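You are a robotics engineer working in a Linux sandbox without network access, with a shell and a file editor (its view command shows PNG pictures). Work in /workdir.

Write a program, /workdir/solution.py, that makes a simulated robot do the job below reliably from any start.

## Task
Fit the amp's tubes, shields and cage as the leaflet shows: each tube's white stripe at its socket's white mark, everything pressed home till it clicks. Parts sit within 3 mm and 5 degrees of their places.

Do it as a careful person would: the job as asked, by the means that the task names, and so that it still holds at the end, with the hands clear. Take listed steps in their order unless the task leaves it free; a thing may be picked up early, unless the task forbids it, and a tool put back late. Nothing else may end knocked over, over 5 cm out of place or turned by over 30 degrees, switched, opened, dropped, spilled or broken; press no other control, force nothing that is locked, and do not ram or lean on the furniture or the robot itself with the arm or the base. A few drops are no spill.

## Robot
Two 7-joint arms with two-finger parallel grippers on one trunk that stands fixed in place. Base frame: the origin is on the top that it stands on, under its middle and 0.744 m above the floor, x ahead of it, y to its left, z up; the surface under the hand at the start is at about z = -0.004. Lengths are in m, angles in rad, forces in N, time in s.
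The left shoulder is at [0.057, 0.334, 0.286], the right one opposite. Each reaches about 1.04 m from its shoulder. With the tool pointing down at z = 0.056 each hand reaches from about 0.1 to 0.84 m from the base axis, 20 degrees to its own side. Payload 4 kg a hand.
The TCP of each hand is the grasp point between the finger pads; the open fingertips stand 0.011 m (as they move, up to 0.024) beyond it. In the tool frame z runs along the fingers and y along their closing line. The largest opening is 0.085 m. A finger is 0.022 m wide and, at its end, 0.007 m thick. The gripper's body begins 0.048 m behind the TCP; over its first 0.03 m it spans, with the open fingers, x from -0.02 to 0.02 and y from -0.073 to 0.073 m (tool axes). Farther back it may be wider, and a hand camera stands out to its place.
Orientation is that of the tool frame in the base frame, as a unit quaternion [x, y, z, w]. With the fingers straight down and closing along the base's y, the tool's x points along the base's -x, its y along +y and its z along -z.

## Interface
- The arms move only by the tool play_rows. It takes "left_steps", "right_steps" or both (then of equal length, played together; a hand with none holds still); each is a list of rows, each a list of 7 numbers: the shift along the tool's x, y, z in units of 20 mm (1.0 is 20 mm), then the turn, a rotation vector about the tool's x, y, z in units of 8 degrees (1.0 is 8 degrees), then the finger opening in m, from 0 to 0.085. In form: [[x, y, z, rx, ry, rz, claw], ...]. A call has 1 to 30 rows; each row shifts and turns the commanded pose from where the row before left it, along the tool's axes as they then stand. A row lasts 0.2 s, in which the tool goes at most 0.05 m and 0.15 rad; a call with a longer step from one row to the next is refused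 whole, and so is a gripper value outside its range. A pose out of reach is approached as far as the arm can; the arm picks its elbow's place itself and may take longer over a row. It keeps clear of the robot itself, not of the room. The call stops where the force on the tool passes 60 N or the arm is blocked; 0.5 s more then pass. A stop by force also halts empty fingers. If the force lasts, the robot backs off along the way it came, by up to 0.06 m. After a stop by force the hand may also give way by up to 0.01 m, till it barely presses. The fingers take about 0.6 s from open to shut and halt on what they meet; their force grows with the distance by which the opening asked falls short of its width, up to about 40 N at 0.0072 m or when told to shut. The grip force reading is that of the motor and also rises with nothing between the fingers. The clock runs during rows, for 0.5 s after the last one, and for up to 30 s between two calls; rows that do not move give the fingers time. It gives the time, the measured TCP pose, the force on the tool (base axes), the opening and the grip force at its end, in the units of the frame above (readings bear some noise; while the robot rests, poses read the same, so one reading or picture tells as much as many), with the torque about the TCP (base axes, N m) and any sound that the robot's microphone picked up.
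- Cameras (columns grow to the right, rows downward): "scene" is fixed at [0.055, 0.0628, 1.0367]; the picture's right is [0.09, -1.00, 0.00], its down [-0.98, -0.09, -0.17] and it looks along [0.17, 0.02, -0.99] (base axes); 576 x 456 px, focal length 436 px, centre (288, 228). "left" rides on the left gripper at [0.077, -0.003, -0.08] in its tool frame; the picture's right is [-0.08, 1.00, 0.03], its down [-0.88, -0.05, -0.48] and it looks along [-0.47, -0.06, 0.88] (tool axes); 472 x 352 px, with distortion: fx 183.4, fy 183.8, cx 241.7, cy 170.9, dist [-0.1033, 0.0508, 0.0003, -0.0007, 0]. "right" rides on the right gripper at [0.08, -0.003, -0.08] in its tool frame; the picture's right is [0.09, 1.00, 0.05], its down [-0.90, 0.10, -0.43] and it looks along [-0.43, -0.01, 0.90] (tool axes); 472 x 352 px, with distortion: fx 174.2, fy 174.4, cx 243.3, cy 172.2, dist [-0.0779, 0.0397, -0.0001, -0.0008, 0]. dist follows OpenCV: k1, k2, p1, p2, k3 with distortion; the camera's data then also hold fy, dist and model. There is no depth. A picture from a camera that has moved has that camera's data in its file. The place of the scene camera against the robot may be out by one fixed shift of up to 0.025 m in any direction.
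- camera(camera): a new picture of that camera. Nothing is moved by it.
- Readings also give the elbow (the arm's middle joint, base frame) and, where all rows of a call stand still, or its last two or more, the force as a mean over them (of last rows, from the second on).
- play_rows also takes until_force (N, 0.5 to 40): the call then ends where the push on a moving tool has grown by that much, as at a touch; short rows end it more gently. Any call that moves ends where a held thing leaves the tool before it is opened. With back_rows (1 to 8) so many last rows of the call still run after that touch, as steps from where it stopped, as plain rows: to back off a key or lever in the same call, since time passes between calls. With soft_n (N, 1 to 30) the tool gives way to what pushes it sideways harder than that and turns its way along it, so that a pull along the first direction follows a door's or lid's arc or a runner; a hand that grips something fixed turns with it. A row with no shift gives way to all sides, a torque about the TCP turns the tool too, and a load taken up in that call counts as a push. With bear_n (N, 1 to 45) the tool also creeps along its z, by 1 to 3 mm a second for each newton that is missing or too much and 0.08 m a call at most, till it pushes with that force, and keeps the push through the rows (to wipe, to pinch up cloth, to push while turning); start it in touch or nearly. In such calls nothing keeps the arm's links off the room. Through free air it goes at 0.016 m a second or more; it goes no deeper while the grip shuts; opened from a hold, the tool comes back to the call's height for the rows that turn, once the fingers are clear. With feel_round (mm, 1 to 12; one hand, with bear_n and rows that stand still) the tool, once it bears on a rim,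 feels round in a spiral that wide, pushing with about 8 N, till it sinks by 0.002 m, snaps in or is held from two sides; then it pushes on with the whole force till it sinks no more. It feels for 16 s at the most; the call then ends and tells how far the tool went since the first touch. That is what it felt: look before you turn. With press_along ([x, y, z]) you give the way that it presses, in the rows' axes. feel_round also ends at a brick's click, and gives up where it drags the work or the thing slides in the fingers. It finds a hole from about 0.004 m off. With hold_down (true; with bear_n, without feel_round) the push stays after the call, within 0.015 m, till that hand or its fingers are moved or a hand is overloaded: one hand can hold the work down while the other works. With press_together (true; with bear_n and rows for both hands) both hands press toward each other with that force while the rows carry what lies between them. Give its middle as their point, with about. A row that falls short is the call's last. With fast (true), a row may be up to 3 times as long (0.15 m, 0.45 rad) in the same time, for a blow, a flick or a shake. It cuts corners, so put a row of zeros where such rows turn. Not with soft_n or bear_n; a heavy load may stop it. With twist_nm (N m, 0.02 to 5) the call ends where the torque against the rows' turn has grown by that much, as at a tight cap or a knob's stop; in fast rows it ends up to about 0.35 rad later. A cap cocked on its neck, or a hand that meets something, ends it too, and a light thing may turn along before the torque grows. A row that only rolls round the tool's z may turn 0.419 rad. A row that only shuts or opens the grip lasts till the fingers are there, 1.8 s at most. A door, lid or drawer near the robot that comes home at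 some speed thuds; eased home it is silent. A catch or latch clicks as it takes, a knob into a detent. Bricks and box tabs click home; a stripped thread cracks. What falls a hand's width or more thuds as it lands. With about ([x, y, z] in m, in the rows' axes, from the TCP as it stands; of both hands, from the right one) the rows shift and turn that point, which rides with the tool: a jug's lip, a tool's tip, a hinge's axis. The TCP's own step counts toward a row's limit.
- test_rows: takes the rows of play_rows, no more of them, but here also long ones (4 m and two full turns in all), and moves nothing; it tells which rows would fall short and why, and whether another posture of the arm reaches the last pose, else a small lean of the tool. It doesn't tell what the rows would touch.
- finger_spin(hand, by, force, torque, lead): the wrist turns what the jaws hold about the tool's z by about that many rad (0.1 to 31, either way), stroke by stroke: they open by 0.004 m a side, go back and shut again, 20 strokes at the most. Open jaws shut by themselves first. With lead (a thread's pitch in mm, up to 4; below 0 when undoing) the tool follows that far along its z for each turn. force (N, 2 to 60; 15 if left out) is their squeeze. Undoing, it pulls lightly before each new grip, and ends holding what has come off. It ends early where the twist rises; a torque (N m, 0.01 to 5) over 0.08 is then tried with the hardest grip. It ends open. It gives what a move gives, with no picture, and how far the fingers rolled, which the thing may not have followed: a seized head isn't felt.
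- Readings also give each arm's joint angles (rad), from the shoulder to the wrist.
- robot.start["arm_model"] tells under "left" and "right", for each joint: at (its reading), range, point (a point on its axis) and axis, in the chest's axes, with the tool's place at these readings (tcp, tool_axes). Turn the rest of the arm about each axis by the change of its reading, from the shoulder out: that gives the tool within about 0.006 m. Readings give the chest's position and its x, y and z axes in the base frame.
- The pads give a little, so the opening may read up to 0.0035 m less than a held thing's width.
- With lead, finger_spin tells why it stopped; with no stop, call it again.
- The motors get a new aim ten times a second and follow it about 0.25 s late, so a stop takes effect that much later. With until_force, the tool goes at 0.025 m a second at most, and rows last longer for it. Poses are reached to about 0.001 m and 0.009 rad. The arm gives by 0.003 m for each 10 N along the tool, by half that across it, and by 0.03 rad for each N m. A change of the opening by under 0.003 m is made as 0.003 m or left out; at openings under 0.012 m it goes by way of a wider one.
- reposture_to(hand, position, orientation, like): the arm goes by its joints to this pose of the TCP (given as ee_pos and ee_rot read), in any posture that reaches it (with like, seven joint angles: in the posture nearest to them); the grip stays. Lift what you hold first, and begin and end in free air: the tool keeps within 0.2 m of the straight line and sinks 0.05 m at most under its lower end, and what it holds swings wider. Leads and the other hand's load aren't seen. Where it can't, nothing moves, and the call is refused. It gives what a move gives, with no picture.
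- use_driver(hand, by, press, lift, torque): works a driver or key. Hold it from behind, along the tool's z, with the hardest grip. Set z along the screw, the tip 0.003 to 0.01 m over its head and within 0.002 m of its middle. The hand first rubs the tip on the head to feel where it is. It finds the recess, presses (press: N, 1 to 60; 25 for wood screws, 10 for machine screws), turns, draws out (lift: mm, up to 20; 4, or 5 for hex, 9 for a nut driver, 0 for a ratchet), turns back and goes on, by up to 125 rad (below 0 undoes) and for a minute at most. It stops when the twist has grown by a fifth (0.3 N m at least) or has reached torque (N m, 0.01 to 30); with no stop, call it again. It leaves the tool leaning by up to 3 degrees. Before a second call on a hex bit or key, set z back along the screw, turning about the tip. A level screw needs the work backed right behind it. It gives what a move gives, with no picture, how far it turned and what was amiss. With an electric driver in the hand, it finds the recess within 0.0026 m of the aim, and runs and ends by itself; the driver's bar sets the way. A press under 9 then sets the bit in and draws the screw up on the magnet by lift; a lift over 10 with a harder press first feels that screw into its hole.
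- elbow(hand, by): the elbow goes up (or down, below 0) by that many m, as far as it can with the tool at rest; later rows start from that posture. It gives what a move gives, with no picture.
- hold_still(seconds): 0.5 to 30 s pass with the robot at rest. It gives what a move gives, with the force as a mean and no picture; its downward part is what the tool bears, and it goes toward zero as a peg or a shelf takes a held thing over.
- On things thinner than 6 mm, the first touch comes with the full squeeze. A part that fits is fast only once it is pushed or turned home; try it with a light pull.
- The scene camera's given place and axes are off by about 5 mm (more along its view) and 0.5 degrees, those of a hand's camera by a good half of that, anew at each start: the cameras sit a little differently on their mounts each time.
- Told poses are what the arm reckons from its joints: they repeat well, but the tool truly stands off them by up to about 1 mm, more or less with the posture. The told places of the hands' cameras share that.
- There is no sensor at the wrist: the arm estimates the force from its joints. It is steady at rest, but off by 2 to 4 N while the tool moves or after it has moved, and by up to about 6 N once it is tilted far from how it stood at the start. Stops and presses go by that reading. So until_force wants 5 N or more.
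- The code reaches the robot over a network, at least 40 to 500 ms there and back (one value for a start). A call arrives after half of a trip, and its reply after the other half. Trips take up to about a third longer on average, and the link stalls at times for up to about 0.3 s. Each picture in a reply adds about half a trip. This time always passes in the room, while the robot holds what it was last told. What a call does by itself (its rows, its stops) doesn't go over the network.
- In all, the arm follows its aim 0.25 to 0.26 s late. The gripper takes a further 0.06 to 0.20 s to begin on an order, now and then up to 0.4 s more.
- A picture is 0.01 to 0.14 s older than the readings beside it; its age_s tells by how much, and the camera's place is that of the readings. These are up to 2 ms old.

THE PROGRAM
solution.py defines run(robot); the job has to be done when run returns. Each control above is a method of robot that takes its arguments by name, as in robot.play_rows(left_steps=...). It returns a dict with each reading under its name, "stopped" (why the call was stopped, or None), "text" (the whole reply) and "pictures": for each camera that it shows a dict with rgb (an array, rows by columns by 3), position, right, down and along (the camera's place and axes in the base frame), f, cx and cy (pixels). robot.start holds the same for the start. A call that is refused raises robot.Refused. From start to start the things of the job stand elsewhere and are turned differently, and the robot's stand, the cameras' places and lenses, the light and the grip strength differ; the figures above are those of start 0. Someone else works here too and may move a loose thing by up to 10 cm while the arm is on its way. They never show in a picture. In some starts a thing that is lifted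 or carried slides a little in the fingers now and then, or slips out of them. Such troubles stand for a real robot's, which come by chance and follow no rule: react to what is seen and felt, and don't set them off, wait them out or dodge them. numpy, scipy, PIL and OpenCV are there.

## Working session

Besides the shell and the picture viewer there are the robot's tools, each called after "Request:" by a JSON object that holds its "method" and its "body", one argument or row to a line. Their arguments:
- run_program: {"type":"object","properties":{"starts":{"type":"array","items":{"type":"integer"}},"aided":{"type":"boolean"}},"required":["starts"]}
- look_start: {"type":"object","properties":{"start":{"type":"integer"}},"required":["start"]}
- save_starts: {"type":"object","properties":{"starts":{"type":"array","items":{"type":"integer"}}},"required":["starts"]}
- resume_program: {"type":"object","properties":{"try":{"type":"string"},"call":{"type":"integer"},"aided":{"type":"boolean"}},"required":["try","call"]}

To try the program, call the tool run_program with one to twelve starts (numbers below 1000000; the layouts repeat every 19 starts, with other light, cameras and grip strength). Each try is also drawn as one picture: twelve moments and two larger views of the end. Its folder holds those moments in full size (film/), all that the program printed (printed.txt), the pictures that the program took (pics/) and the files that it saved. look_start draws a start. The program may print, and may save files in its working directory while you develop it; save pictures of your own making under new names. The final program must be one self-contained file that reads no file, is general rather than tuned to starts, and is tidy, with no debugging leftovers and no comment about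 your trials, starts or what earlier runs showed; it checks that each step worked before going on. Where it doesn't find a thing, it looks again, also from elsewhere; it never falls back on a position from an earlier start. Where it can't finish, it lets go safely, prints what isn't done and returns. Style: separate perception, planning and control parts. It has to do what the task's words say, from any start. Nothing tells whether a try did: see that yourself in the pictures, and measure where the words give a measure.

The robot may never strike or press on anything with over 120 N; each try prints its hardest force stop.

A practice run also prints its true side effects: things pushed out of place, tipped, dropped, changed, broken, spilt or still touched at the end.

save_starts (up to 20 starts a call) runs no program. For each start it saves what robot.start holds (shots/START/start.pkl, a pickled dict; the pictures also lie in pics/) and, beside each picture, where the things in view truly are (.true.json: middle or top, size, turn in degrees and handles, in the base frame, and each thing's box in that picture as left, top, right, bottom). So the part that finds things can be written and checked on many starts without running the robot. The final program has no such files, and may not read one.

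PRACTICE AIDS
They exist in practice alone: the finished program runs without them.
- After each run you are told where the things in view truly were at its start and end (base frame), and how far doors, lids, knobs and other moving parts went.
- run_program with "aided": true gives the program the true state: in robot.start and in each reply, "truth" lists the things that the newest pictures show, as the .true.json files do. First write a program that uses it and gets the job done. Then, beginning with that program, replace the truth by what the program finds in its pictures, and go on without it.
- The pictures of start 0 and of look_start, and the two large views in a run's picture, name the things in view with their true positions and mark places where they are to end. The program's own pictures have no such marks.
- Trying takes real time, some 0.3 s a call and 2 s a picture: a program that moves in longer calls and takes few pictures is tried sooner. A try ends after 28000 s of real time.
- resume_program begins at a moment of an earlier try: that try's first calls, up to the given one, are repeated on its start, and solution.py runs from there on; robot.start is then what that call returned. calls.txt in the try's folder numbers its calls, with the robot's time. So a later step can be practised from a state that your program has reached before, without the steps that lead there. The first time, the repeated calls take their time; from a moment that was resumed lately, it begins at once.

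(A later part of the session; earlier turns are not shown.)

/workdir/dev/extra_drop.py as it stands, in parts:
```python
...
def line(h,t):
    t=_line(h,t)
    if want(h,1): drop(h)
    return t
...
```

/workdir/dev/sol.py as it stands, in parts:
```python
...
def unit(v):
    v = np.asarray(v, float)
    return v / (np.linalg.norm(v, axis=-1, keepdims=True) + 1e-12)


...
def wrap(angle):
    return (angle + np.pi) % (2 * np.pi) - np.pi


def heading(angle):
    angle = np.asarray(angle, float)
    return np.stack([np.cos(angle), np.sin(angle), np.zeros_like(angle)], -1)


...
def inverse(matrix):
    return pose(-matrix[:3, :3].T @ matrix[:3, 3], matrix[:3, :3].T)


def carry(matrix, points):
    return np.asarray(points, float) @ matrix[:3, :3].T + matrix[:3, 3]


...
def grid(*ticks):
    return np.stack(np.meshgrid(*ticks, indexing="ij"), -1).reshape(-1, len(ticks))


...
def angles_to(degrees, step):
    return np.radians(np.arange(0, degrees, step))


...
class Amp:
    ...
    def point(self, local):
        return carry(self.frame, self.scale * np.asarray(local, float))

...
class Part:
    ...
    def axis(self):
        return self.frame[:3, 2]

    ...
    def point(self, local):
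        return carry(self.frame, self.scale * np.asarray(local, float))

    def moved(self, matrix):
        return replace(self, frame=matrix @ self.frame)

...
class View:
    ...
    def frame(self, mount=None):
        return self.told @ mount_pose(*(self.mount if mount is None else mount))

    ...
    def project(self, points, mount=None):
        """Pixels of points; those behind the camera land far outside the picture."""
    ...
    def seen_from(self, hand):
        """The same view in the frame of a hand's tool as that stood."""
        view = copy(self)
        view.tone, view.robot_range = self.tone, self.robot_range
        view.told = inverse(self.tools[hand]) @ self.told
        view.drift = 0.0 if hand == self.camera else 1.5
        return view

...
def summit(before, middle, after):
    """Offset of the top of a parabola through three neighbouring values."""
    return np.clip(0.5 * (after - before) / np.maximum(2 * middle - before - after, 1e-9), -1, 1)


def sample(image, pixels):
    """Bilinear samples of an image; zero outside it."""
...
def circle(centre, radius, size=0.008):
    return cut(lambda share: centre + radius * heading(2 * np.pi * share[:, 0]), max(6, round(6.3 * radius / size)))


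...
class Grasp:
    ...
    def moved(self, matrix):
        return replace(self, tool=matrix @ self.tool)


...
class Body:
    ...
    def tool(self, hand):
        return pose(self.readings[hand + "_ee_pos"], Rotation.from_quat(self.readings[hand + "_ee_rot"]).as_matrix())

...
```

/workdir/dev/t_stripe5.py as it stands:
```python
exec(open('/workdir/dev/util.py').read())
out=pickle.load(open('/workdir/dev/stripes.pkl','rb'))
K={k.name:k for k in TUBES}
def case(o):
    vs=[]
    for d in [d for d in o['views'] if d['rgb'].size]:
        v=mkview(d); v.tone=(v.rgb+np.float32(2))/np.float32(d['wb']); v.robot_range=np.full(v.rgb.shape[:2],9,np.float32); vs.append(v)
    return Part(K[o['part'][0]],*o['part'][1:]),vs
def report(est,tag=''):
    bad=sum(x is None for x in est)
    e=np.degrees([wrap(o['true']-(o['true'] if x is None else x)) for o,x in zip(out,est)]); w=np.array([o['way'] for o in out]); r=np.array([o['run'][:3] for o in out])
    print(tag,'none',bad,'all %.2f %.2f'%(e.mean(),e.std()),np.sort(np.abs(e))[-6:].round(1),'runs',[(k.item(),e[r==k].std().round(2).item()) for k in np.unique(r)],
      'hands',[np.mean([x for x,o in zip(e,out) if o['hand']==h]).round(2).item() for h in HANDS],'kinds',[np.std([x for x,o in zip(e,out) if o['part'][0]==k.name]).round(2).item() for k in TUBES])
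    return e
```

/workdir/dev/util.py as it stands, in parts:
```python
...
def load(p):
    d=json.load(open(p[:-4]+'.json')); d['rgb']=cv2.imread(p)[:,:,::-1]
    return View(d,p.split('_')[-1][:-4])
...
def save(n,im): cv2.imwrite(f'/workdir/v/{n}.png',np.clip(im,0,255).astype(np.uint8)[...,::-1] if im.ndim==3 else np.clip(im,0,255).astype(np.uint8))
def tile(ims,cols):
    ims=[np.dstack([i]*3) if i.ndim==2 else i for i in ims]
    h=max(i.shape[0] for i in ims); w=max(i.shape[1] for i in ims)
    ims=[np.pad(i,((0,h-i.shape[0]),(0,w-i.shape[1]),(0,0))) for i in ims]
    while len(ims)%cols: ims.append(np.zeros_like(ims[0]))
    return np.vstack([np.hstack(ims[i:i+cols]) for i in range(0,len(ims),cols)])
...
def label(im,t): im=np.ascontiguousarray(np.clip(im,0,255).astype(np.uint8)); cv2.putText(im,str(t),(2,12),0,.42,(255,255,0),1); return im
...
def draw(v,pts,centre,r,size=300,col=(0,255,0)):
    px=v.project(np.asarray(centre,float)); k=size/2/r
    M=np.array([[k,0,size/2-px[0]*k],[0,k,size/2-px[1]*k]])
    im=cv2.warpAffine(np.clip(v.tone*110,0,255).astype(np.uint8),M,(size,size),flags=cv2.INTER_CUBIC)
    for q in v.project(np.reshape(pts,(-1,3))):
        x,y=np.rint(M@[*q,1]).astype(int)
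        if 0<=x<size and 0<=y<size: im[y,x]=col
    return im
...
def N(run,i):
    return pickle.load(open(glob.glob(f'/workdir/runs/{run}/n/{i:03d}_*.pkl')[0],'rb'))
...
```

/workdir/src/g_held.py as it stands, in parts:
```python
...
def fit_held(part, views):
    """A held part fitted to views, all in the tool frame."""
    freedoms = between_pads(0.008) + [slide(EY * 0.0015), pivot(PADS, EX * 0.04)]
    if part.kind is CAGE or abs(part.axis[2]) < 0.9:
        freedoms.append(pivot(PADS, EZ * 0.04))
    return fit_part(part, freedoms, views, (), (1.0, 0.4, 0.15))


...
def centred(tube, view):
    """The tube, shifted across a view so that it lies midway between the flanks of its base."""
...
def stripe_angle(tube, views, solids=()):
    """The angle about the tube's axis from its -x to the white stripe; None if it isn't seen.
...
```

View /workdir/v/a.png

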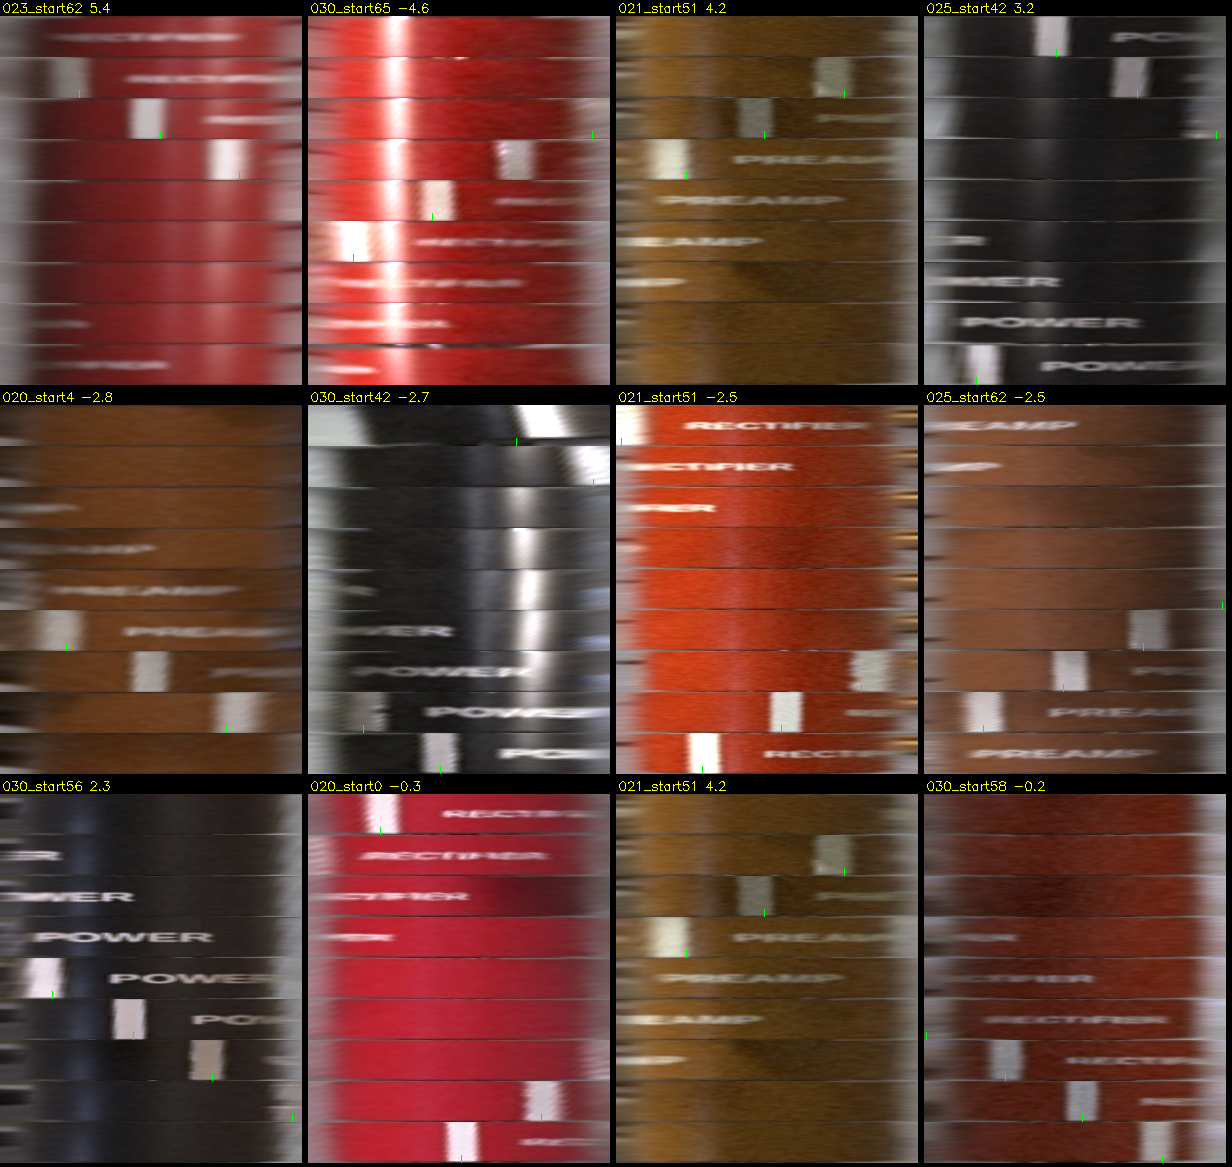

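```bash
cd /workdir; cat > /tmp/b.py <<'E'
exec(open('/workdir/dev/t_stripe5.py').read())
angles = angles_to(360, 1) - np.pi
P=[]
for o in out:
    tube,views=case(o)
    places = grid(angles, (0.0145, 0.016, 0.026, 0.0275, 0.029, 0.0305))
    s=stripe_angle(tube,views); rows={}
    for dr in (0.0005,0.001):
        local = ((tube.kind.radius + dr) * -heading(places[:, 0]) + places[:, 1:] * EZ).reshape(360, -1, 3)
        W,F,T=[],[],[]
        for view in views:
            points = centred(tube, view).point(local); fl=DEBUG['flanks']
            W.append(np.median(sample(view.tone, view.project(points)).min(-1), axis=1))
            toward = unit(carry(inverse(tube.frame), view.eye) * [1, 1, 0])
            F.append(wrap(s+np.pi-np.arctan2(toward[1],toward[0]))); T.append(fl)
        rows[dr]=(np.array(W),np.array(F),np.array(T))
    P.append((s,rows))
pickle.dump(P,open('/tmp/prof.pkl','wb'))
E
python3 /tmp/b.py; cat > /tmp/c.py <<'E'
exec(open('/workdir/dev/t_stripe5.py').read())
P=pickle.load(open('/tmp/prof.pkl','rb'))
def edges(white,peak,sig,pw):
    rise=ndimage.gaussian_filter1d((white+.02)**pw,sig,order=1,mode='wrap'); r=[]
    for side in (-1,1):
        near=peak+9*side+np.arange(-7,8)
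        v=-side*rise[near%360]; k=near[v.argmax()]
        r.append(k+summit(*(-side*rise[(k+np.arange(-1,2))%360])))
    return r
for dr in (0.0005,0.001):
  for sig,pw in ((1.5,1),(2.5,1),(2,.5)):
    for power in (2,6):
      est=[];rows=[]
      for o,(s,R) in zip(out,P):
        W,F,T=R[dr]; peak=int(round(np.degrees(s+np.pi))); m=[];w=[]
        for white,f,t in zip(W,F,T):
            if np.cos(f)>.6:
                a,b=edges(white,peak,sig,pw); m.append(np.radians((a+b)/2)-np.pi)
                wd=np.radians(b-a)*(K[o['part'][0]].radius+dr)
                w.append(np.cos(f)**power/(1+((wd-.0048)/.0007)**4))
                rows.append((np.degrees(f),np.degrees(wrap(o['true']-m[-1])),wd*1e3,1e3*(t[1]-t[0])))
        est.append(np.average(m,weights=w))
      report(est,f'{dr} {sig} {pw} {power}')
  rows=np.array(rows)
  for lo in range(-50,50,20):
    r=rows[(rows[:,0]>lo)&(rows[:,0]<lo+20)]; print(lo,len(r),np.median(r[:,1:],0),r[:,1:].std(0))
E
python3 /tmp/c.py | cut -c1-230
```

```text
0.0005 1.5 1 2 none 0 all -0.01 1.15 [2.4 2.7 3.2 3.4 5.8 6. ] runs [('020', 0.87), ('021', 1.18), ('023', 1.2), ('025', 1.2), ('030', 1.07)] hands [0.3, -0.18] kinds [1.1, 1.15, 1.2]
0.0005 1.5 1 6 none 0 all 0.04 1.02 [2.4 2.5 2.6 2.8 5.3 6.1] runs [('020', 0.74), ('021', 1.05), ('023', 1.12), ('025', 1.12), ('030', 0.89)] hands [0.1, 0.01] kinds [0.95, 0.95, 1.19]
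0.0005 2.5 1 2 none 0 all 0.00 1.15 [2.4 2.4 3.1 3.5 5.8 6.1] runs [('020', 0.85), ('021', 1.18), ('023', 1.21), ('025', 1.2), ('030', 1.06)] hands [0.32, -0.19] kinds [1.1, 1.16, 1.2]
0.0005 2.5 1 6 none 0 all 0.05 1.02 [2.4 2.5 2.5 2.8 5.3 6.1] runs [('020', 0.74), ('021', 1.06), ('023', 1.12), ('025', 1.11), ('030', 0.88)] hands [0.11, 0.02] kinds [0.95, 0.96, 1.19]
0.0005 2 0.5 2 none 0 all 0.03 1.10 [2.3 2.6 3.  3.5 6.1 6.2] runs [('020', 0.91), ('021', 1.14), ('023', 1.17), ('025', 1.1), ('030', 1.0)] hands [0.24, -0.1] kinds [1.04, 1.02, 1.25]
0.0005 2 0.5 6 none 0 all 0.05 1.02 [2.4 2.4 2.9 2.9 5.3 6.4] runs [('020', 0.87), ('021', 1.03), ('023', 1.14), ('025', 1.07), ('030', 0.87)] hands [0.06, 0.05] kinds [0.94, 0.9, 1.24]
-50 99 [ 1.6022  5.274  -0.0622] [2.414  0.5645 0.9619]
-30 96 [0.7708 4.853  0.2343] [0.9092 0.3258 0.416 ]
-10 99 [0.0352 4.7183 0.2676] [1.221  0.2103 0.4415]
10 96 [-0.6097  4.8547  0.2121] [0.859  0.2796 0.457 ]
30 98 [-1.8487  5.3669 -0.3326] [2.7742 0.5944 0.9753]
0.001 1.5 1 2 none 0 all 0.01 1.13 [2.3 2.3 2.9 4.  5.8 5.8] runs [('020', 0.88), ('021', 1.17), ('023', 1.18), ('025', 1.19), ('030', 1.05)] hands [0.28, -0.15] kinds [1.07, 1.18, 1.18]
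0.001 1.5 1 6 none 0 all 0.04 1.03 [2.5 2.6 2.8 2.8 5.2 6.1] runs [('020', 0.76), ('021', 1.06), ('023', 1.12), ('025', 1.12), ('030', 0.91)] hands [0.11, 0.0] kinds [0.95, 0.98, 1.19]
0.001 2.5 1 2 none 0 all 0.01 1.13 [2.2 2.3 2.9 4.1 5.8 5.8] runs [('020', 0.87), ('021', 1.17), ('023', 1.18), ('025', 1.18), ('030', 1.04)] hands [0.29, -0.15] kinds [1.06, 1.2, 1.17]
0.001 2.5 1 6 none 0 all 0.05 1.03 [2.5 2.5 2.7 2.8 5.2 6.1] runs [('020', 0.76), ('021', 1.06), ('023', 1.12), ('025', 1.11), ('030', 0.89)] hands [0.11, 0.02] kinds [0.95, 0.98, 1.19]
0.001 2 0.5 2 none 0 all 0.02 1.11 [2.3 2.6 2.9 3.7 5.8 6.1] runs [('020', 0.86), ('021', 1.18), ('023', 1.17), ('025', 1.13), ('030', 1.02)] hands [0.21, -0.1] kinds [1.02, 1.13, 1.22]
0.001 2 0.5 6 none 0 all 0.05 1.04 [2.4 2.4 2.6 2.9 5.2 6.3] runs [('020', 0.82), ('021', 1.06), ('023', 1.14), ('025', 1.09), ('030', 0.91)] hands [0.05, 0.06] kinds [0.95, 0.95, 1.24]
-50 99 [-0.0316  5.1066 -0.0622] [2.2201 0.3462 0.9619]
-30 96 [-0.0674  4.7869  0.2343] [0.87   0.3111 0.416 ]
-10 99 [0.1027 4.696  0.2676] [1.2202 0.209  0.4415]
10 96 [0.2747 4.7817 0.2121] [0.8543 0.2716 0.457 ]
30 98 [-0.0736  5.2046 -0.3326] [2.6981 0.5369 0.9753]
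```

```bash
cd /workdir; python3 - <<'E'
import pickle,numpy as np,subprocess
rows=pickle.load(open('/workdir/dev/yaw.pkl','rb'))
for run,ins,ver,hand,name,r in rows:
    if abs(r[0])>2.4 or abs(r[2])>2.4:
        print(run,hand,name,np.round(r,1))
        a,b=int(ins.split('/')[-1][:3]),int(ver.split('/')[-1][:3])
        if run in('023_start62','021_start51'):
          for l in open(f'/workdir/runs/{run}/log.txt'):
            if a<=int(l.split()[0])<=b and 'checkpoint' not in l: print('    ',l.strip()[:330])
E
```

```text
025_start42 left power tube [3.3 3.3 3.3 3.7 0.3]
025_start43 right power tube [ 3.7  3.7  1.7  1.4 -0.3]
025_start62 left preamp tube [ 1.5  1.5 -2.5 -2.5 -0.5]
```

```bash
cd /workdir; python3 dev/t_yaw.py '020_*' '021_*' '023_*' '025_*' | tail -1; python3 - <<'E'
import pickle,numpy as np,subprocess
rows=pickle.load(open('/workdir/dev/yaw.pkl','rb'))
print(len(rows))
for run,ins,ver,hand,name,r in rows:
    if abs(r[0])>2.4 or abs(r[2])>2.4:
        print(run,hand,name,np.round(r,1))
        a,b=int(ins.split('/')[-1][:3]),int(ver.split('/')[-1][:3])
        if abs(r[0])>3 or abs(r[2]-r[0])>3:
          for l in open(f'/workdir/runs/{run}/log.txt'):
            if a<=int(l.split()[0])<b and 'checkpoint' not in l and 'event' not in l: print('    ',l.split('TRUTH')[0].strip().split(' ',5)[5][:150])
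E
```

```text
[0.0963 0.0963 0.0493 0.1916 0.0493] [1.3078 1.3036 1.3001 1.8243 0.3293] 0.6275078059868886 1.3762829775724001
149
020_start7 right preamp tube [-2.6 -2.6 -2.6 -2.3  0.4]
020_start9 right preamp tube [-2.7 -2.7 -2.7 -2.5  0.3]
021_start51 left preamp tube [3.5 3.5 3.5 1.9 0.5]
     inspect preamp tube hand=left score=0.4655 foot=[-0.0004 -0.0007  0.0726] axis=[-0.0159  0.0273 -0.9995] stripe=3.734 ev=(1.0659324 0.036973) at=[ 0.1
     hold preamp tube hand=left slid=-0.0004 match=0.2467379
     hold preamp tube hand=left slid=-0.0004 match=0.25831953
     hover preamp tube hand=left offset=[ 0.0002 -0.0005  0.    ] expect=[0.303  0.1413 0.1865]
     hold preamp tube hand=left slid=-0.0004 match=0.2378725
     lower  spot=[0. 0. 0.] height=-0.0004155 force=[-1.4  1.7  1.3] click=False off=[-0.      0.0001 -0.0004]
     pressed  pushes=[ 1.  7. 12. 18. 23. 28. 31. 38.] click=True force=[-5.9  5.2 37.9] over=0.0006845
021_start51 left rectifier [-2.5 -2.5 -2.5 -1.7  0.5]
023_start56 right rectifier [-2.7 -2.7 -2.7 -4.2  0.3]
023_start62 left preamp tube [-2.4 -2.4 -2.4 -2.9 -0.4]
023_start62 right rectifier [ 4.6  4.6  4.6  3.4 -0.4]
     inspect rectifier hand=right score=0.5651 foot=[-0.0004 -0.0002  0.0932] axis=[ 0.0057  0.0008 -1.    ] stripe=4.756 ev=(1.056007 -0.082650125) at=[ 0
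     hold rectifier hand=right slid=0 match=0.39184517
     refused  hand=right a=[-0.464  0.497 -1.14   2.32  -0.696  0.496  2.339] b=[-0.1337  0.4467 -1.2076  1.8298  0.458   1.1809 -1.2946] text=it found no 
     hold rectifier hand=right slid=0 match=0.3781255
     hover rectifier hand=right offset=[0.0004 0.0005 0.    ] expect=[ 0.3301 -0.0871  0.1953]
     hold rectifier hand=right slid=0 match=0.39854303
     lower  spot=[0. 0. 0.] height=1.225e-05 force=[-1.9 -1.6  5.6] click=False off=[0.0002 0.0001 0.    ]
     pressed  pushes=[6. 7.] click=True force=[-2.  -0.8  7.3] over=0.001612
023_start64 right preamp tube [-2.6 -2.6 -2.6 -3.2  0.4]
025_start42 left power tube [3.3 3.3 3.3 3.7 0.3]
     inspect power tube hand=left score=0.5008 foot=[-0.0011 -0.0003  0.0865] axis=[ 0.0118  0.0074 -0.9999] stripe=1.251 ev=(1.3908862 0.045356512) at=[0.
     hold power tube hand=left slid=0 match=0.3873929
     hold power tube hand=left slid=0.0004 match=0.335723
     hover power tube hand=left offset=[-0.0001  0.      0.    ] expect=[ 0.3168 -0.0656  0.1945]
     hold power tube hand=left slid=0 match=0.3516146
     lineup power tube off=-1.062 score=0.499 ev=1.555654 flanks=[ 0.0003 -0.002 ]
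     lower  spot=[0. 0. 0.] height=0.01338 force=[-0.4  0.5  1.4] click=False off=[-0.0006 -0.0014  0.0134]
     lower  spot=[0.0012 0.     0.    ] height=0.01318 force=[-1.3  0.8  0.7] click=False off=[ 0.0001 -0.0004  0.0132]
     lower  spot=[0.0006 0.001  0.    ] height=0.01348 force=[-1.8  1.3 -0.3] click=False off=[0.0011 0.0006 0.0135]
     lower  spot=[-0.0006  0.001   0.    ] height=0.01338 force=[-0.2  0.9  0.5] click=False off=[-0.0006  0.0002  0.0134]
     lower  spot=[-0.0012  0.      0.    ] height=0.01358 force=[-0.2  1.3 -1.1] click=False off=[ 0.     -0.0001  0.0136]
     lower  spot=[-0.0006 -0.001   0.    ] height=0.01328 force=[-0.6  1.8 -1.4] click=False off=[-0.0002 -0.0001  0.0133]
     lower  spot=[ 0.0006 -0.001   0.    ] height=0.01318 force=[ 0.1  1.8 -0.5] click=False off=[ 0.0004 -0.0001  0.0132]
     lower  spot=[0. 0. 0.] height=0.01358 force=[-1.3  1.   0.3] click=False off=[0.0004 0.0005 0.0136]
     lower  spot=[0.0023 0.     0.    ] height=0.01338 force=[-1.8  0.9  1.3] click=False off=[-0.0008 -0.0003  0.0134]
     lower  spot=[0.0019 0.0014 0.    ] height=0.01338 force=[-1.   0.6  0.1] click=False off=[ 0.0006 -0.      0.0134]
     lower  spot=[0.0007 0.0022 0.    ] height=0.01318 force=[-0.3  0.7 -0.5] click=False off=[-0.0003 -0.0007  0.0132]
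     lower  spot=[-0.0007  0.0022  0.    ] height=0.01318 force=[-2.   0.7 -1.4] click=False off=[0.0002 0.0007 0.0132]
     lower  spot=[-0.0019  0.0014  0.    ] height=0.01348 force=[-1.2  0.9  0.1] click=False off=[-0.      0.0001  0.0135]
     lower  spot=[-0.0023  0.      0.    ] height=0.01338 force=[-1.3  0.5  0.3] click=False off=[-0.0002  0.0001  0.0134]
     lower  spot=[-0.0019 -0.0014  0.    ] height=0.003481 force=[-1.9  0.5  2.2] click=False off=[-0.0002 -0.0001  0.0035]
     pressed  pushes=[ 2.  5.  9. 11.] click=True force=[-0.5  2.1 11.3] over=0.004681
025_start43 right power tube [ 3.7  3.7  1.7  1.4 -0.3]
     inspect power tube hand=right score=0.5252 foot=[ 0.0002 -0.001   0.0881] axis=[-0.0021  0.014  -0.9999] stripe=0.02935 ev=(1.663415 0.03802085) at=[0
     hold power tube hand=right slid=-0.0004 match=0.352033
     refused  hand=right a=[-0.22   0.297 -1.6    2.272  0.709  0.527 -2.101] b=[ 0.1396  0.5    -1.0432  1.723   0.4776  1.1893  0.198 ] text=it found no 
     hold power tube hand=right slid=-0.0008 match=0.2843645
     hover power tube hand=right offset=[0. 0. 0.] expect=[ 0.3306 -0.0272  0.1899]
     hold power tube hand=right slid=-0.0004 match=0.27290538
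     lineup power tube off=2.527 score=0.4488 ev=1.5781858 flanks=[-0.0009  0.0002]
     lower  spot=[0. 0. 0.] height=-0.0008913 force=[-0.6 -0.5  8.5] click=False off=[-0.0006 -0.0001 -0.0009]
     pressed  pushes=[8. 8.] click=True force=[-0.3  1.5  7.6] over=0.0009087
025_start62 left preamp tube [ 1.5  1.5 -2.5 -2.5 -0.5]
     inspect preamp tube hand=left score=0.5675 foot=[-0.0002  0.0003  0.0687] axis=[ 0.0002 -0.0031 -1.    ] stripe=-0.01736 ev=(0.9424807 -0.05001998) at
     hold preamp tube hand=left slid=0 match=0.30395412
     refused  hand=right a=[-0.021  1.073  0.012  2.121 -1.061  1.449 -2.353] b=[-0.2175  0.0365  0.0018  1.6513 -0.      1.4537 -1.3516] text=it found no 
     hold preamp tube hand=left slid=0 match=0.42812154
     hover preamp tube hand=left offset=[-0.0003 -0.0003  0.    ] expect=[0.3344 0.0514 0.1816]
     hold preamp tube hand=left slid=0 match=0.31462577
     lineup preamp tube off=3.889 score=0.6226 ev=0.92376804 flanks=[-0.0006 -0.0004]
     lower  spot=[0. 0. 0.] height=0.0001224 force=[1.4 1.7 4.7] click=False off=[-0.0001 -0.0002  0.0001]
     pressed  pushes=[5. 7.] click=True force=[1.1 0.5 6.9] over=0.001722
```

```bash
cd /workdir; cat > /tmp/a.py <<'E'
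exec(open('/workdir/dev/util.py').read())
rows=pickle.load(open('/workdir/dev/yaw.pkl','rb'))
ims=[]
for run,ins,ver,hand,name,r in rows:
    if abs(r[0])>3:
        d=pickle.load(open(ins,'rb')); p=d['found']
        a,b=int(ins.split('/')[-1][:3]),int(ver.split('/')[-1][:3])
        v=d['views'][-1]; t=v.told; v.told=v.tools[hand]@t; v.tone; v.told=t
        vs=[v]
        for i in range(a,b):
            for f in glob.glob(f'/workdir/runs/{run}/n/{i:03d}_hold.pkl'):
                k=pickle.load(open(f,'rb')); vs.append(k['views'][0].seen_from(hand))
                T=[t for t in k['truth'] if p.kind.name.split()[0] in t['name']]
                w=p.moved(k['views'][0].tools[hand])
                t=min(T,key=lambda t:np.linalg.norm(t['centre']-w.middle))
                print(run,i,(np.array(t['centre'])-w.middle)*1e3,t['yaw'],t['tilt'],np.degrees([np.arctan2(-w.frame[1,1],-w.frame[0,1]),np.arctan2(w.frame[1,0],w.frame[0,0])-np.pi/2,np.arccos(w.axis[2])]).round(1))
        for v in vs[:4]:
            ims.append(label(draw(v,p.point(EZ*.03),p.point(EZ*.04),32,320),run))
print(t)
save('a',tile(ims,4))
E
python3 /tmp/a.py
```

```text
021_start51 44 [-1.1038 -0.0839  1.0498] 175.0 25 [ 139.1 -225.9   25.2]
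021_start51 45 [ 0.9813 -0.2635  0.3925] -82.0 1 [-119.5 -119.5    0.2]
021_start51 47 [ 0.4794 -0.2786  0.7896] -82.0 1 [-119.5 -119.5    0.1]
023_start62 200 [ 0.2439 -0.4809 -1.3446] 42.0 45 [-39.4 -53.3  44.5]
023_start62 202 [-0.1036  0.1258 -1.7281] -87.0 0 [ 175.9 -184.1    0.2]
023_start62 204 [-0.3034 -0.6741 -0.8281] -87.0 0 [ 176.  -184.     0.2]
025_start42 300 [ 0.6509  0.7653 -1.439 ] -60.0 44 [-154.1 -135.6   45.6]
025_start42 301 [1.1821 1.6007 0.0864] -92.0 2 [-166.8 -166.8    0.1]
025_start42 303 [ 1.96    1.3315 -0.0137] -92.0 2 [-166.8 -166.8    0.2]
025_start43 223 [-0.2522  0.379   1.6684] 167.0 26 [ 166.2 -192.5   25.8]
025_start43 225 [1.3919 0.1726 1.931 ] -88.0 1 [-93.6 -93.6   0.2]
025_start43 227 [ 1.1319 -0.0634  2.4304] -88.0 1 [-93.6 -93.6   0.3]
{'name': 'power tube', 'centre': [0.332, -0.028, 0.121], 'size': [0.032, 0.032, 0.089], 'yaw': -88.0, 'tilt': 1, 'foot_top_z': [0.076, 0.165]}
```

View /workdir/v/a.png

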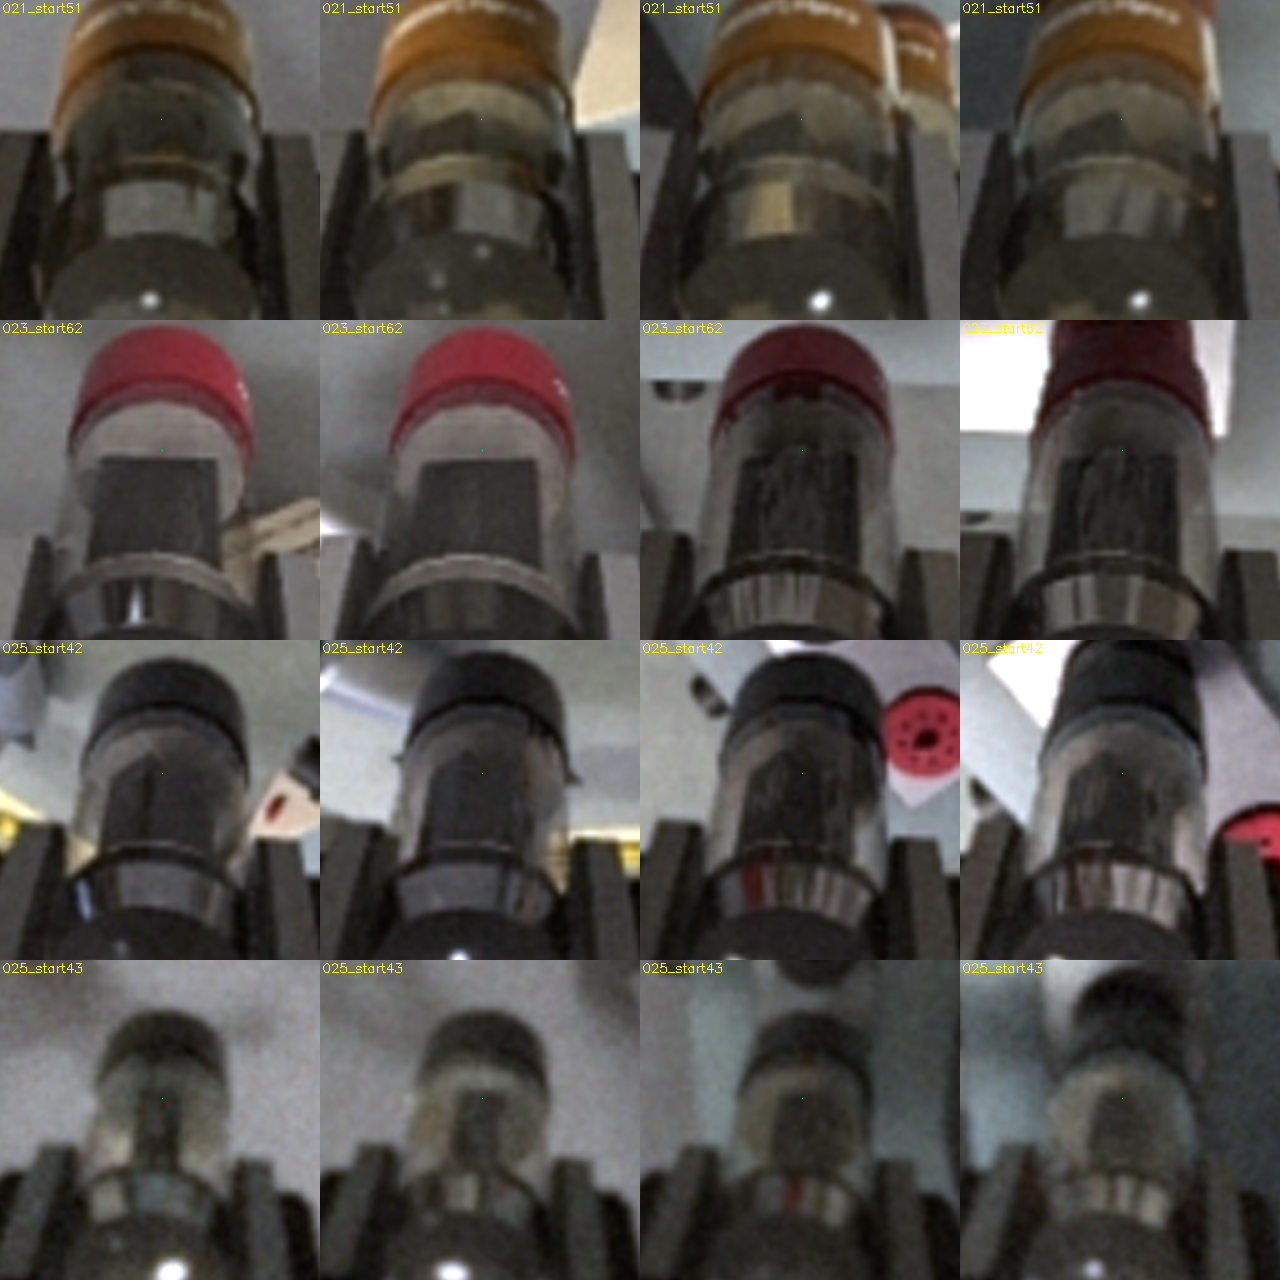

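```bash
cd /workdir; cat > /tmp/c.py <<'E'
exec(open('/workdir/dev/t_stripe5.py').read())
P=pickle.load(open('/tmp/prof.pkl','rb'))
def edges(white,peak,sig,pw):
    rise=ndimage.gaussian_filter1d((white+.02)**pw,sig,order=1,mode='wrap'); r=[]
    for side in (-1,1):
        near=peak+9*side+np.arange(-7,8)
        v=-side*rise[near%360]; k=near[v.argmax()]
        r.append(k+summit(*(-side*rise[(k+np.arange(-1,2))%360])))
    return r
dr=.001; rows=[]
for o,(s,R) in zip(out,P):
    W,F,T=R[dr]; peak=int(round(np.degrees(s+np.pi)))
    i=np.argmax(np.cos(F)); a,b=edges(W[i],peak,2,1); e=np.degrees(wrap(o['true']-np.radians((a+b)/2)+np.pi))
    tilt=np.degrees(np.arccos(-o['views'][0]['tools'][o['hand']][2,2]))
    fr=o['part'][2]
    rows.append((i,e,e*o['way'],tilt,T[i].mean()*1e3,np.diff(T[i])[0]*1e3,fr[2,3]*1e3-K[o['part'][0]].length*o['part'][1]*1e3,fr[0,3]*1e3))
    if abs(e)>1.9: print(o['run'],o['part'][0],o['hand'],o['way'],np.round(rows[-1],1),[(j,round(np.degrees(F[j])),round(float(np.degrees(wrap(o['true']-np.radians(np.mean(edges(W[j],peak,2,1)))+np.pi))),1)) for j in range(9) if np.cos(F[j])>.6])
rows=np.array(rows)
for i in range(9):
    r=rows[rows[:,0]==i]; print(i,len(r),r[:,2].mean().round(2),r[:,2].std().round(2))
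for t in (25,45): r=rows[abs(rows[:,3]-t)<5]; print(t,len(r),r[:,1].std())
print(np.corrcoef(rows.T)[1].round(2),np.corrcoef(np.abs(rows.T))[1].round(2))
E
python3 /tmp/c.py | cut -c1-230
```

```text
020_start4 preamp tube right -1.0 [ 6.  -2.2  2.2 25.3  0.1  0.2 -3.3  0.5] [(5, -39, 3.1), (6, 0, -2.2), (7, 41, -5.6)]
021_start51 preamp tube left 1.0 [ 2.   4.6  4.6 25.   0.3  0.8 -2.3 -0.4] [(1, 35, 5.8), (2, -5, 4.6), (3, -45, 8.0)]
021_start51 rectifier left 1.0 [ 7.  -2.5 -2.5 24.9 -0.2  0.3 -4.8  0.2] [(6, 50, -4.2), (7, 10, -2.5), (8, -30, -1.0)]
023_start62 preamp tube left -1.0 [ 3.  -2.1  2.1 25.1  0.1  0.4 -2.2  0.5] [(2, -48, 1.9), (3, -8, -2.1), (4, 32, -1.8)]
023_start62 rectifier right -1.0 [ 2.   6.3 -6.3 45.   0.1 -0.1 -2.3 -0.4] [(1, -41, 4.8), (2, 0, 6.3), (3, 39, 6.0)]
025_start42 power tube left -1.0 [ 0.   2.4 -2.4 45.1  0.1 -0.6 -2.7 -1.3] [(0, -12, 2.4), (1, 28, 3.1), (8, -52, -3.3)]
025_start62 preamp tube left 1.0 [ 6.  -3.4 -3.4 25.2 -0.1  0.5 -2.1 -0.2] [(5, 37, -2.4), (6, -3, -3.4), (7, -43, -0.3)]
030_start42 rectifier left 1.0 [ 7.   2.4  2.4 25.1 -0.   0.  -2.5 -0.1] [(6, 47, 4.1), (7, 7, 2.4), (8, -33, -1.2)]
030_start56 power tube left -1.0 [ 5.   2.2 -2.2 24.9 -0.3  0.4 -2.  -0.2] [(4, -51, 4.4), (5, -10, 2.2), (6, 29, 2.9)]
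030_start65 rectifier left 1.0 [ 4.  -2.4 -2.4 44.9 -0.1 -0.2 -2.8 -0.9] [(3, 32, -0.8), (4, -8, -2.4), (5, -48, 0.4)]
0 8 -0.32 0.99
1 20 -0.14 0.6
2 29 0.11 1.64
3 31 -0.14 0.82
4 11 -0.63 0.87
5 10 -0.46 0.88
6 37 -0.32 0.84
7 31 -0.08 0.83
8 18 0.25 0.74
25 150 0.9570866165510329
45 45 1.1531521601428745
[-0.1   1.   -0.11  0.1   0.17 -0.03  0.12  0.  ] [-0.06  1.    1.   -0.03 -0.05  0.03 -0.05 -0.16]
```

```bash
cd /workdir; cat > /tmp/c.py <<'E'
exec(open('/workdir/dev/t_stripe5.py').read())
P=pickle.load(open('/tmp/prof.pkl','rb'))
def edges(white,peak,sig,pw):
    rise=ndimage.gaussian_filter1d((white+.02)**pw,sig,order=1,mode='wrap'); r=[]
    for side in (-1,1):
        near=peak+9*side+np.arange(-7,8)
        v=-side*rise[near%360]; k=near[v.argmax()]
        r.append(k+summit(*(-side*rise[(k+np.arange(-1,2))%360])))
    return r
dr=.001; ims={k:np.zeros((500,500,3),np.uint8) for k in K}
for o,(s,R) in zip(out,P):
    W,F,T=R[dr]; peak=int(round(np.degrees(s+np.pi))); m=[];w=[]
    for white,f in zip(W,F):
        if np.cos(f)>.6:
            a,b=edges(white,peak,2,1); m.append(np.radians((a+b)/2)-np.pi)
            wd=np.radians(b-a)*(K[o['part'][0]].radius+dr); w.append(np.cos(f)**6/(1+((wd-.0048)/.0007)**4))
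    m=np.average(m,weights=w); fr=o['part'][2]
    ang=lambda s:np.degrees(np.arctan2(*(fr[:3,:3]@-heading(s))[[1,0]]))
    a=(ang(m)%18)-9; e=np.degrees(wrap(np.radians(ang(o['true'])-ang(m))))
    im=ims[o['part'][0]]; cv2.circle(im,(int(250+a*26),int(250-e*26)),3,(255,255,0) if o['hand']=='left' else (0,255,255),-1)
for k,im in ims.items():
    for t in range(-9,10,3): cv2.line(im,(250+t*26,0),(250+t*26,499),(70,70,70) if t else (160,160,160)); cv2.line(im,(0,250+t*26),(499,250+t*26),(70,70,70) if t else (160,160,160))
save('a',tile([label(im,k) for k,im in ims.items()],3))
E
python3 /tmp/c.py | cut -c1-230
```

```text
(no output)
```

View /workdir/v/a.png

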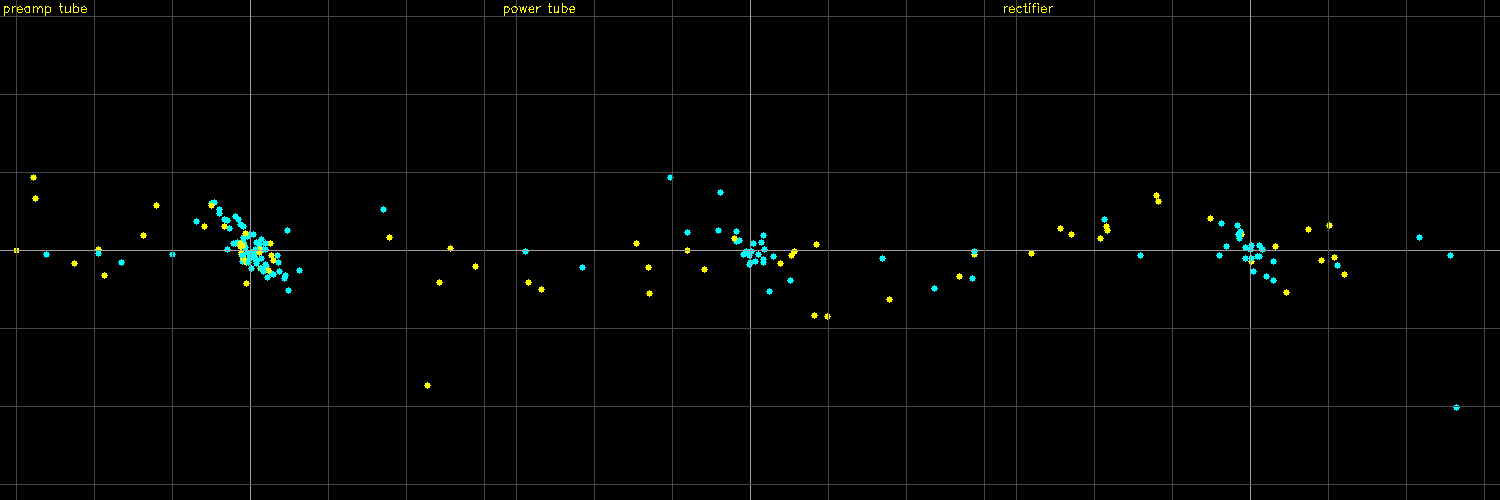

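```bash
cd /workdir; cat > /tmp/d.py <<'E'
exec(open('/workdir/dev/util.py').read())
res=[]
for run in sorted(sum([glob.glob(f'/workdir/runs/{r}_*') for r in ('020','021','023','025','030')],[])):
    ex=gr=None; offer=False
    for f in sorted(glob.glob(run+'/n/[0-9]*_*.pkl')):
        tag=f.split('_')[-1][:-4]
        if tag=='examine': ex=f; offer=False
        if tag=='grasp': gr=f
        if tag=='offer': offer=True
        if tag in('inspect','turned') and ex:
            k=pickle.load(open(f,'rb'))
            if not k['part'].kind.is_tube: break
            if len(k['views'])<9: continue
            hand=k['hand']
            if tag=='turned': vs=[v.seen_from(hand) for v in k['views']]
            else:
                vs=k['views'][:9]
                for v in vs:
                    t_=v.told; v.told=v.tools[hand]@t_; v.tone; v.robot_range; v.told=t_
            p=fit_held(k['found'],vs); s=stripe_angle(p,vs)
            if s is None: continue
            a=np.degrees(np.arctan2(*(p.frame[:3,:3]@-heading(s))[[1,0]]))
            g=pickle.load(open(gr,'rb')); G=g['grasp']
            if G is None: continue
            roll=np.degrees(np.arcsin(G.tool[2,1]))
            res.append((run[-11:],p.kind.name,offer,a,a%18-9,roll,ex,gr,f)); ex=None
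pickle.dump(res,open('/workdir/dev/flats.pkl','wb'))
print('holder',np.sort([r[4] for r in res if not r[2]]).round(1))
for lo in (0,12,24,36): print('handover',lo,np.sort([r[4] for r in res if r[2] and abs(abs(r[5])-lo)<6]).round(1))
print(np.sort([r[3] for r in res if r[2] and abs(r[5])<6]).round(0))
E
python3 /tmp/d.py
```

```text
holder [-8.9 -8.8 -8.7 -8.1 -7.9 -7.8 -7.7 -7.6 -7.3 -7.  -6.4 -6.2 -5.7 -5.7 -5.7 -5.5 -5.5 -4.6 -4.3 -4.1 -4.  -4.  -4.  -3.4 -3.1 -2.6 -2.2 -2.1 -1.9 -1.6 -1.4 -1.3 -0.7
 -0.5 -0.4 -0.3 -0.2 -0.2 -0.   0.1  0.9  1.   1.1  1.1  1.1  1.2  1.4  1.5  1.6  2.3  2.4  2.8  2.9  3.   3.1  3.2  3.2  3.3  3.7  4.1  4.9  5.2  7.   7.   7.2  7.2
  7.3  7.4  7.6  7.8  8.5  8.5]
handover 0 [-8.8 -7.6 -6.4 -5.6 -5.5 -3.2 -3.1 -2.1 -1.9 -1.8 -1.6 -1.5 -1.5 -1.2 -1.2 -1.2 -1.2 -1.1 -1.1 -1.  -1.  -1.  -1.  -1.  -1.  -0.9 -0.9 -0.9 -0.9 -0.9 -0.8 -0.8 -0.8
 -0.8 -0.7 -0.6 -0.6 -0.5 -0.5 -0.5 -0.5 -0.5 -0.5 -0.4 -0.4 -0.4 -0.4 -0.4 -0.4 -0.4 -0.3 -0.3 -0.3 -0.3 -0.3 -0.3 -0.2 -0.2 -0.2 -0.2 -0.2 -0.2 -0.1 -0.1 -0.1 -0.1
 -0.  -0.  -0.  -0.  -0.   0.   0.   0.   0.   0.   0.1  0.1  0.1  0.1  0.1  0.1  0.1  0.1  0.2  0.2  0.2  0.2  0.2  0.2  0.2  0.2  0.2  0.3  0.3  0.3  0.3  0.3  0.3
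  0.3  0.4  0.4  0.4  0.4  0.5  0.5  0.5  0.5  0.5  0.5  0.5  0.5  0.5  0.5  0.5  0.6  0.6  0.6  0.6  0.6  0.6  0.7  0.7  0.7  0.7  0.8  0.8  0.8  0.8  0.8  0.8  0.8
  0.8  0.8  0.8  0.9  0.9  1.   1.1  1.1  1.1  1.1  1.1  1.1  1.2  1.2  1.2  1.3  1.3  1.4  1.5  1.5  1.6  1.7  1.8  2.   2.1  2.3  5.7  5.8  7.3  7.7  7.9  8.5]
handover 12 [-4.7 -0.4  0.8  2.7  5.1  5.8]
handover 24 []
handover 36 []
[-177. -174. -173. -172. -172. -172. -172. -172. -172. -172. -172. -172. -172. -172. -172. -172. -172. -172. -171. -171. -171. -171. -171. -171. -171. -171. -171. -171.
 -171. -171. -171. -171. -171. -171. -171. -171. -171. -171. -171. -171. -171. -171. -171. -171. -171. -171. -171. -171. -171. -171. -171. -171. -171. -171. -171. -171.
 -171. -171. -171. -171. -171. -171. -171. -171. -171. -171. -170. -170. -170. -170. -170. -170. -170. -170. -170. -170. -170. -170. -170. -170. -170. -170. -170. -170.
 -170. -170. -170. -170. -170. -170. -170. -170. -170. -170. -170. -169. -169. -169. -169. -169. -169. -162. -162. -159. -152. -138. -136. -134. -118. -117.  -99.  -98.
  -83.  -62.  -46.  -45.  -27.  -27.  -27.  -11.  -11.   -9.    7.    8.    8.    8.    8.    8.    8.    9.    9.    9.    9.    9.   10.   10.   10.   11.   21.   26.
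   45.   80.   99.  135.  145.  152.  153.  153.  153.  153.  153.  153.  154.  154.  159.  170.  171.  171.  172.  172.  177.  178.  179.  179.]
```

```bash
cd /workdir; cat > /tmp/d.py <<'E'
exec(open('/workdir/dev/util.py').read())
res=pickle.load(open('/workdir/dev/flats.pkl','rb'))
for r in res:
    if abs(r[4])<4: continue
    run=r[-1].split('/n/')[0]; a=int(r[-1].split('/')[-1][:3]); s=f'{r[0]} {r[1][:3]} {"H" if r[2] else "S"} {r[4]:.1f}:'
    for l in open(run+'/log.txt'):
        w=l.split()
        if int(w[0])<=a: continue
        d=dict(x.split('=',1) for x in w if '=' in x)
        if w[5]=='inspect': s+=' INS%.1f'%((np.degrees(float(d['stripe']))+90)%180-90) if d['stripe']!='None' else ' INS?'
        if w[5]=='hold' and abs(float(d['slid']))>.001: s+=' slid%.1f'%(1e3*float(d['slid']))
        if w[5]=='verify':
            k=N(run.split('/')[-1],int(w[0])); q=k['part']; ay=np.degrees(np.arctan2(q.frame[1,0],q.frame[0,0]))-90
            if 'truth' in k:
                t=min([t for t in k['truth'] if q.kind.name.split()[0] in t['name']],key=lambda t:np.linalg.norm((t['centre']-q.middle)[:2])); s+=' FINAL %.1f'%(t['yaw']-ay)
            break
        if w[5]=='examine': s+=' lost'; break
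    print(s)
E
python3 /tmp/d.py
```

```text
/020_start0 pre H -4.7: slid-1.9 INS-0.5 FINAL -1.1
/020_start0 pow H -8.8: FINAL -1.1
/020_start0 rec S -5.7: FINAL -0.1
020_start12 pow S 7.2: slid2.4 INS-0.3 slid3.8 INS0.1 slid4.0 INS-0.8 slid-3.2 INS-1.3 slid1.4 slid1.6 INS2.0 FINAL -0.5
020_start12 rec H 7.7: slid1.3 slid-1.4 INS0.6 slid-2.6 INS1.7 slid2.6 INS-3.7 INS3.4 slid3.6 INS0.7 slid-2.1
/020_start5 pow S -7.6: slid3.6 INS-0.4 slid2.0 INS1.6 slid-4.6 INS0.5 slid-4.2 INS-2.3 slid3.2 INS-0.3 FINAL 1.6
021_start40 pre S -5.7: FINAL 0.1
021_start46 rec S -8.8: FINAL 1.9
021_start48 pre H -5.5: FINAL 1.1
021_start48 pow H -6.4: FINAL 1.1
021_start51 pre H 5.8: FINAL 3.5
021_start52 pow S 5.2: FINAL 1.9
021_start52 rec H 7.9: FINAL -0.1
021_start53 pow H 8.5: FINAL -0.1
021_start53 rec S -4.0: FINAL -2.1
021_start54 rec S -7.0: FINAL 0.5
023_start57 rec S -5.5: FINAL 0.0
023_start62 rec H 7.3: FINAL 4.6
023_start64 pow S -4.3: FINAL 0.4
023_start66 rec S -7.3: FINAL 0.3
023_start68 pre S -6.4: FINAL 1.0
023_start69 pow S -8.1: FINAL 1.5
025_start42 pre S -8.7: FINAL 0.3
025_start42 pre S -7.8: FINAL -1.7
025_start43 pow S 4.1: lost
025_start43 pow S 7.3: FINAL 1.7
025_start45 pre S -7.7: lost
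025_start45 pre S 8.5: FINAL 0.5
025_start45 pow S -4.1: FINAL 1.5
025_start57 pre S 7.0: FINAL 1.0
025_start57 pre H 5.8: FINAL -1.0
025_start57 pow S 8.5: FINAL 1.0
025_start57 rec S -5.7: FINAL -1.0
025_start59 pre S -5.5: FINAL 1.1
025_start59 pre S 7.0: lost
025_start59 pre S 4.9: FINAL -0.9
025_start62 pre S -7.9: FINAL -2.5
025_start62 pow S 7.6: FINAL 0.5
025_start62 rec S 7.2: slid2.4 INS7.4 slid3.2 INS-0.1 slid4.4 INS0.4 lost
025_start65 rec S 7.4: lost
025_start68 pre S 7.8: FINAL -0.1
025_start68 pow S -8.9: FINAL 0.9
030_start55 pre H -7.6: INS-55.4 FINAL 0.4
030_start62 rec H 5.7: INS-86.7 FINAL -1.4
030_start64 pow S -4.6: INS85.6 FINAL -0.5
030_start65 rec S -6.2: INS-38.7 slid1.6 FINAL -4.6
030_start66 pow H 5.1: INS63.9 FINAL 0.3
030_start68 rec H -5.6: INS86.6 FINAL -1.1
```

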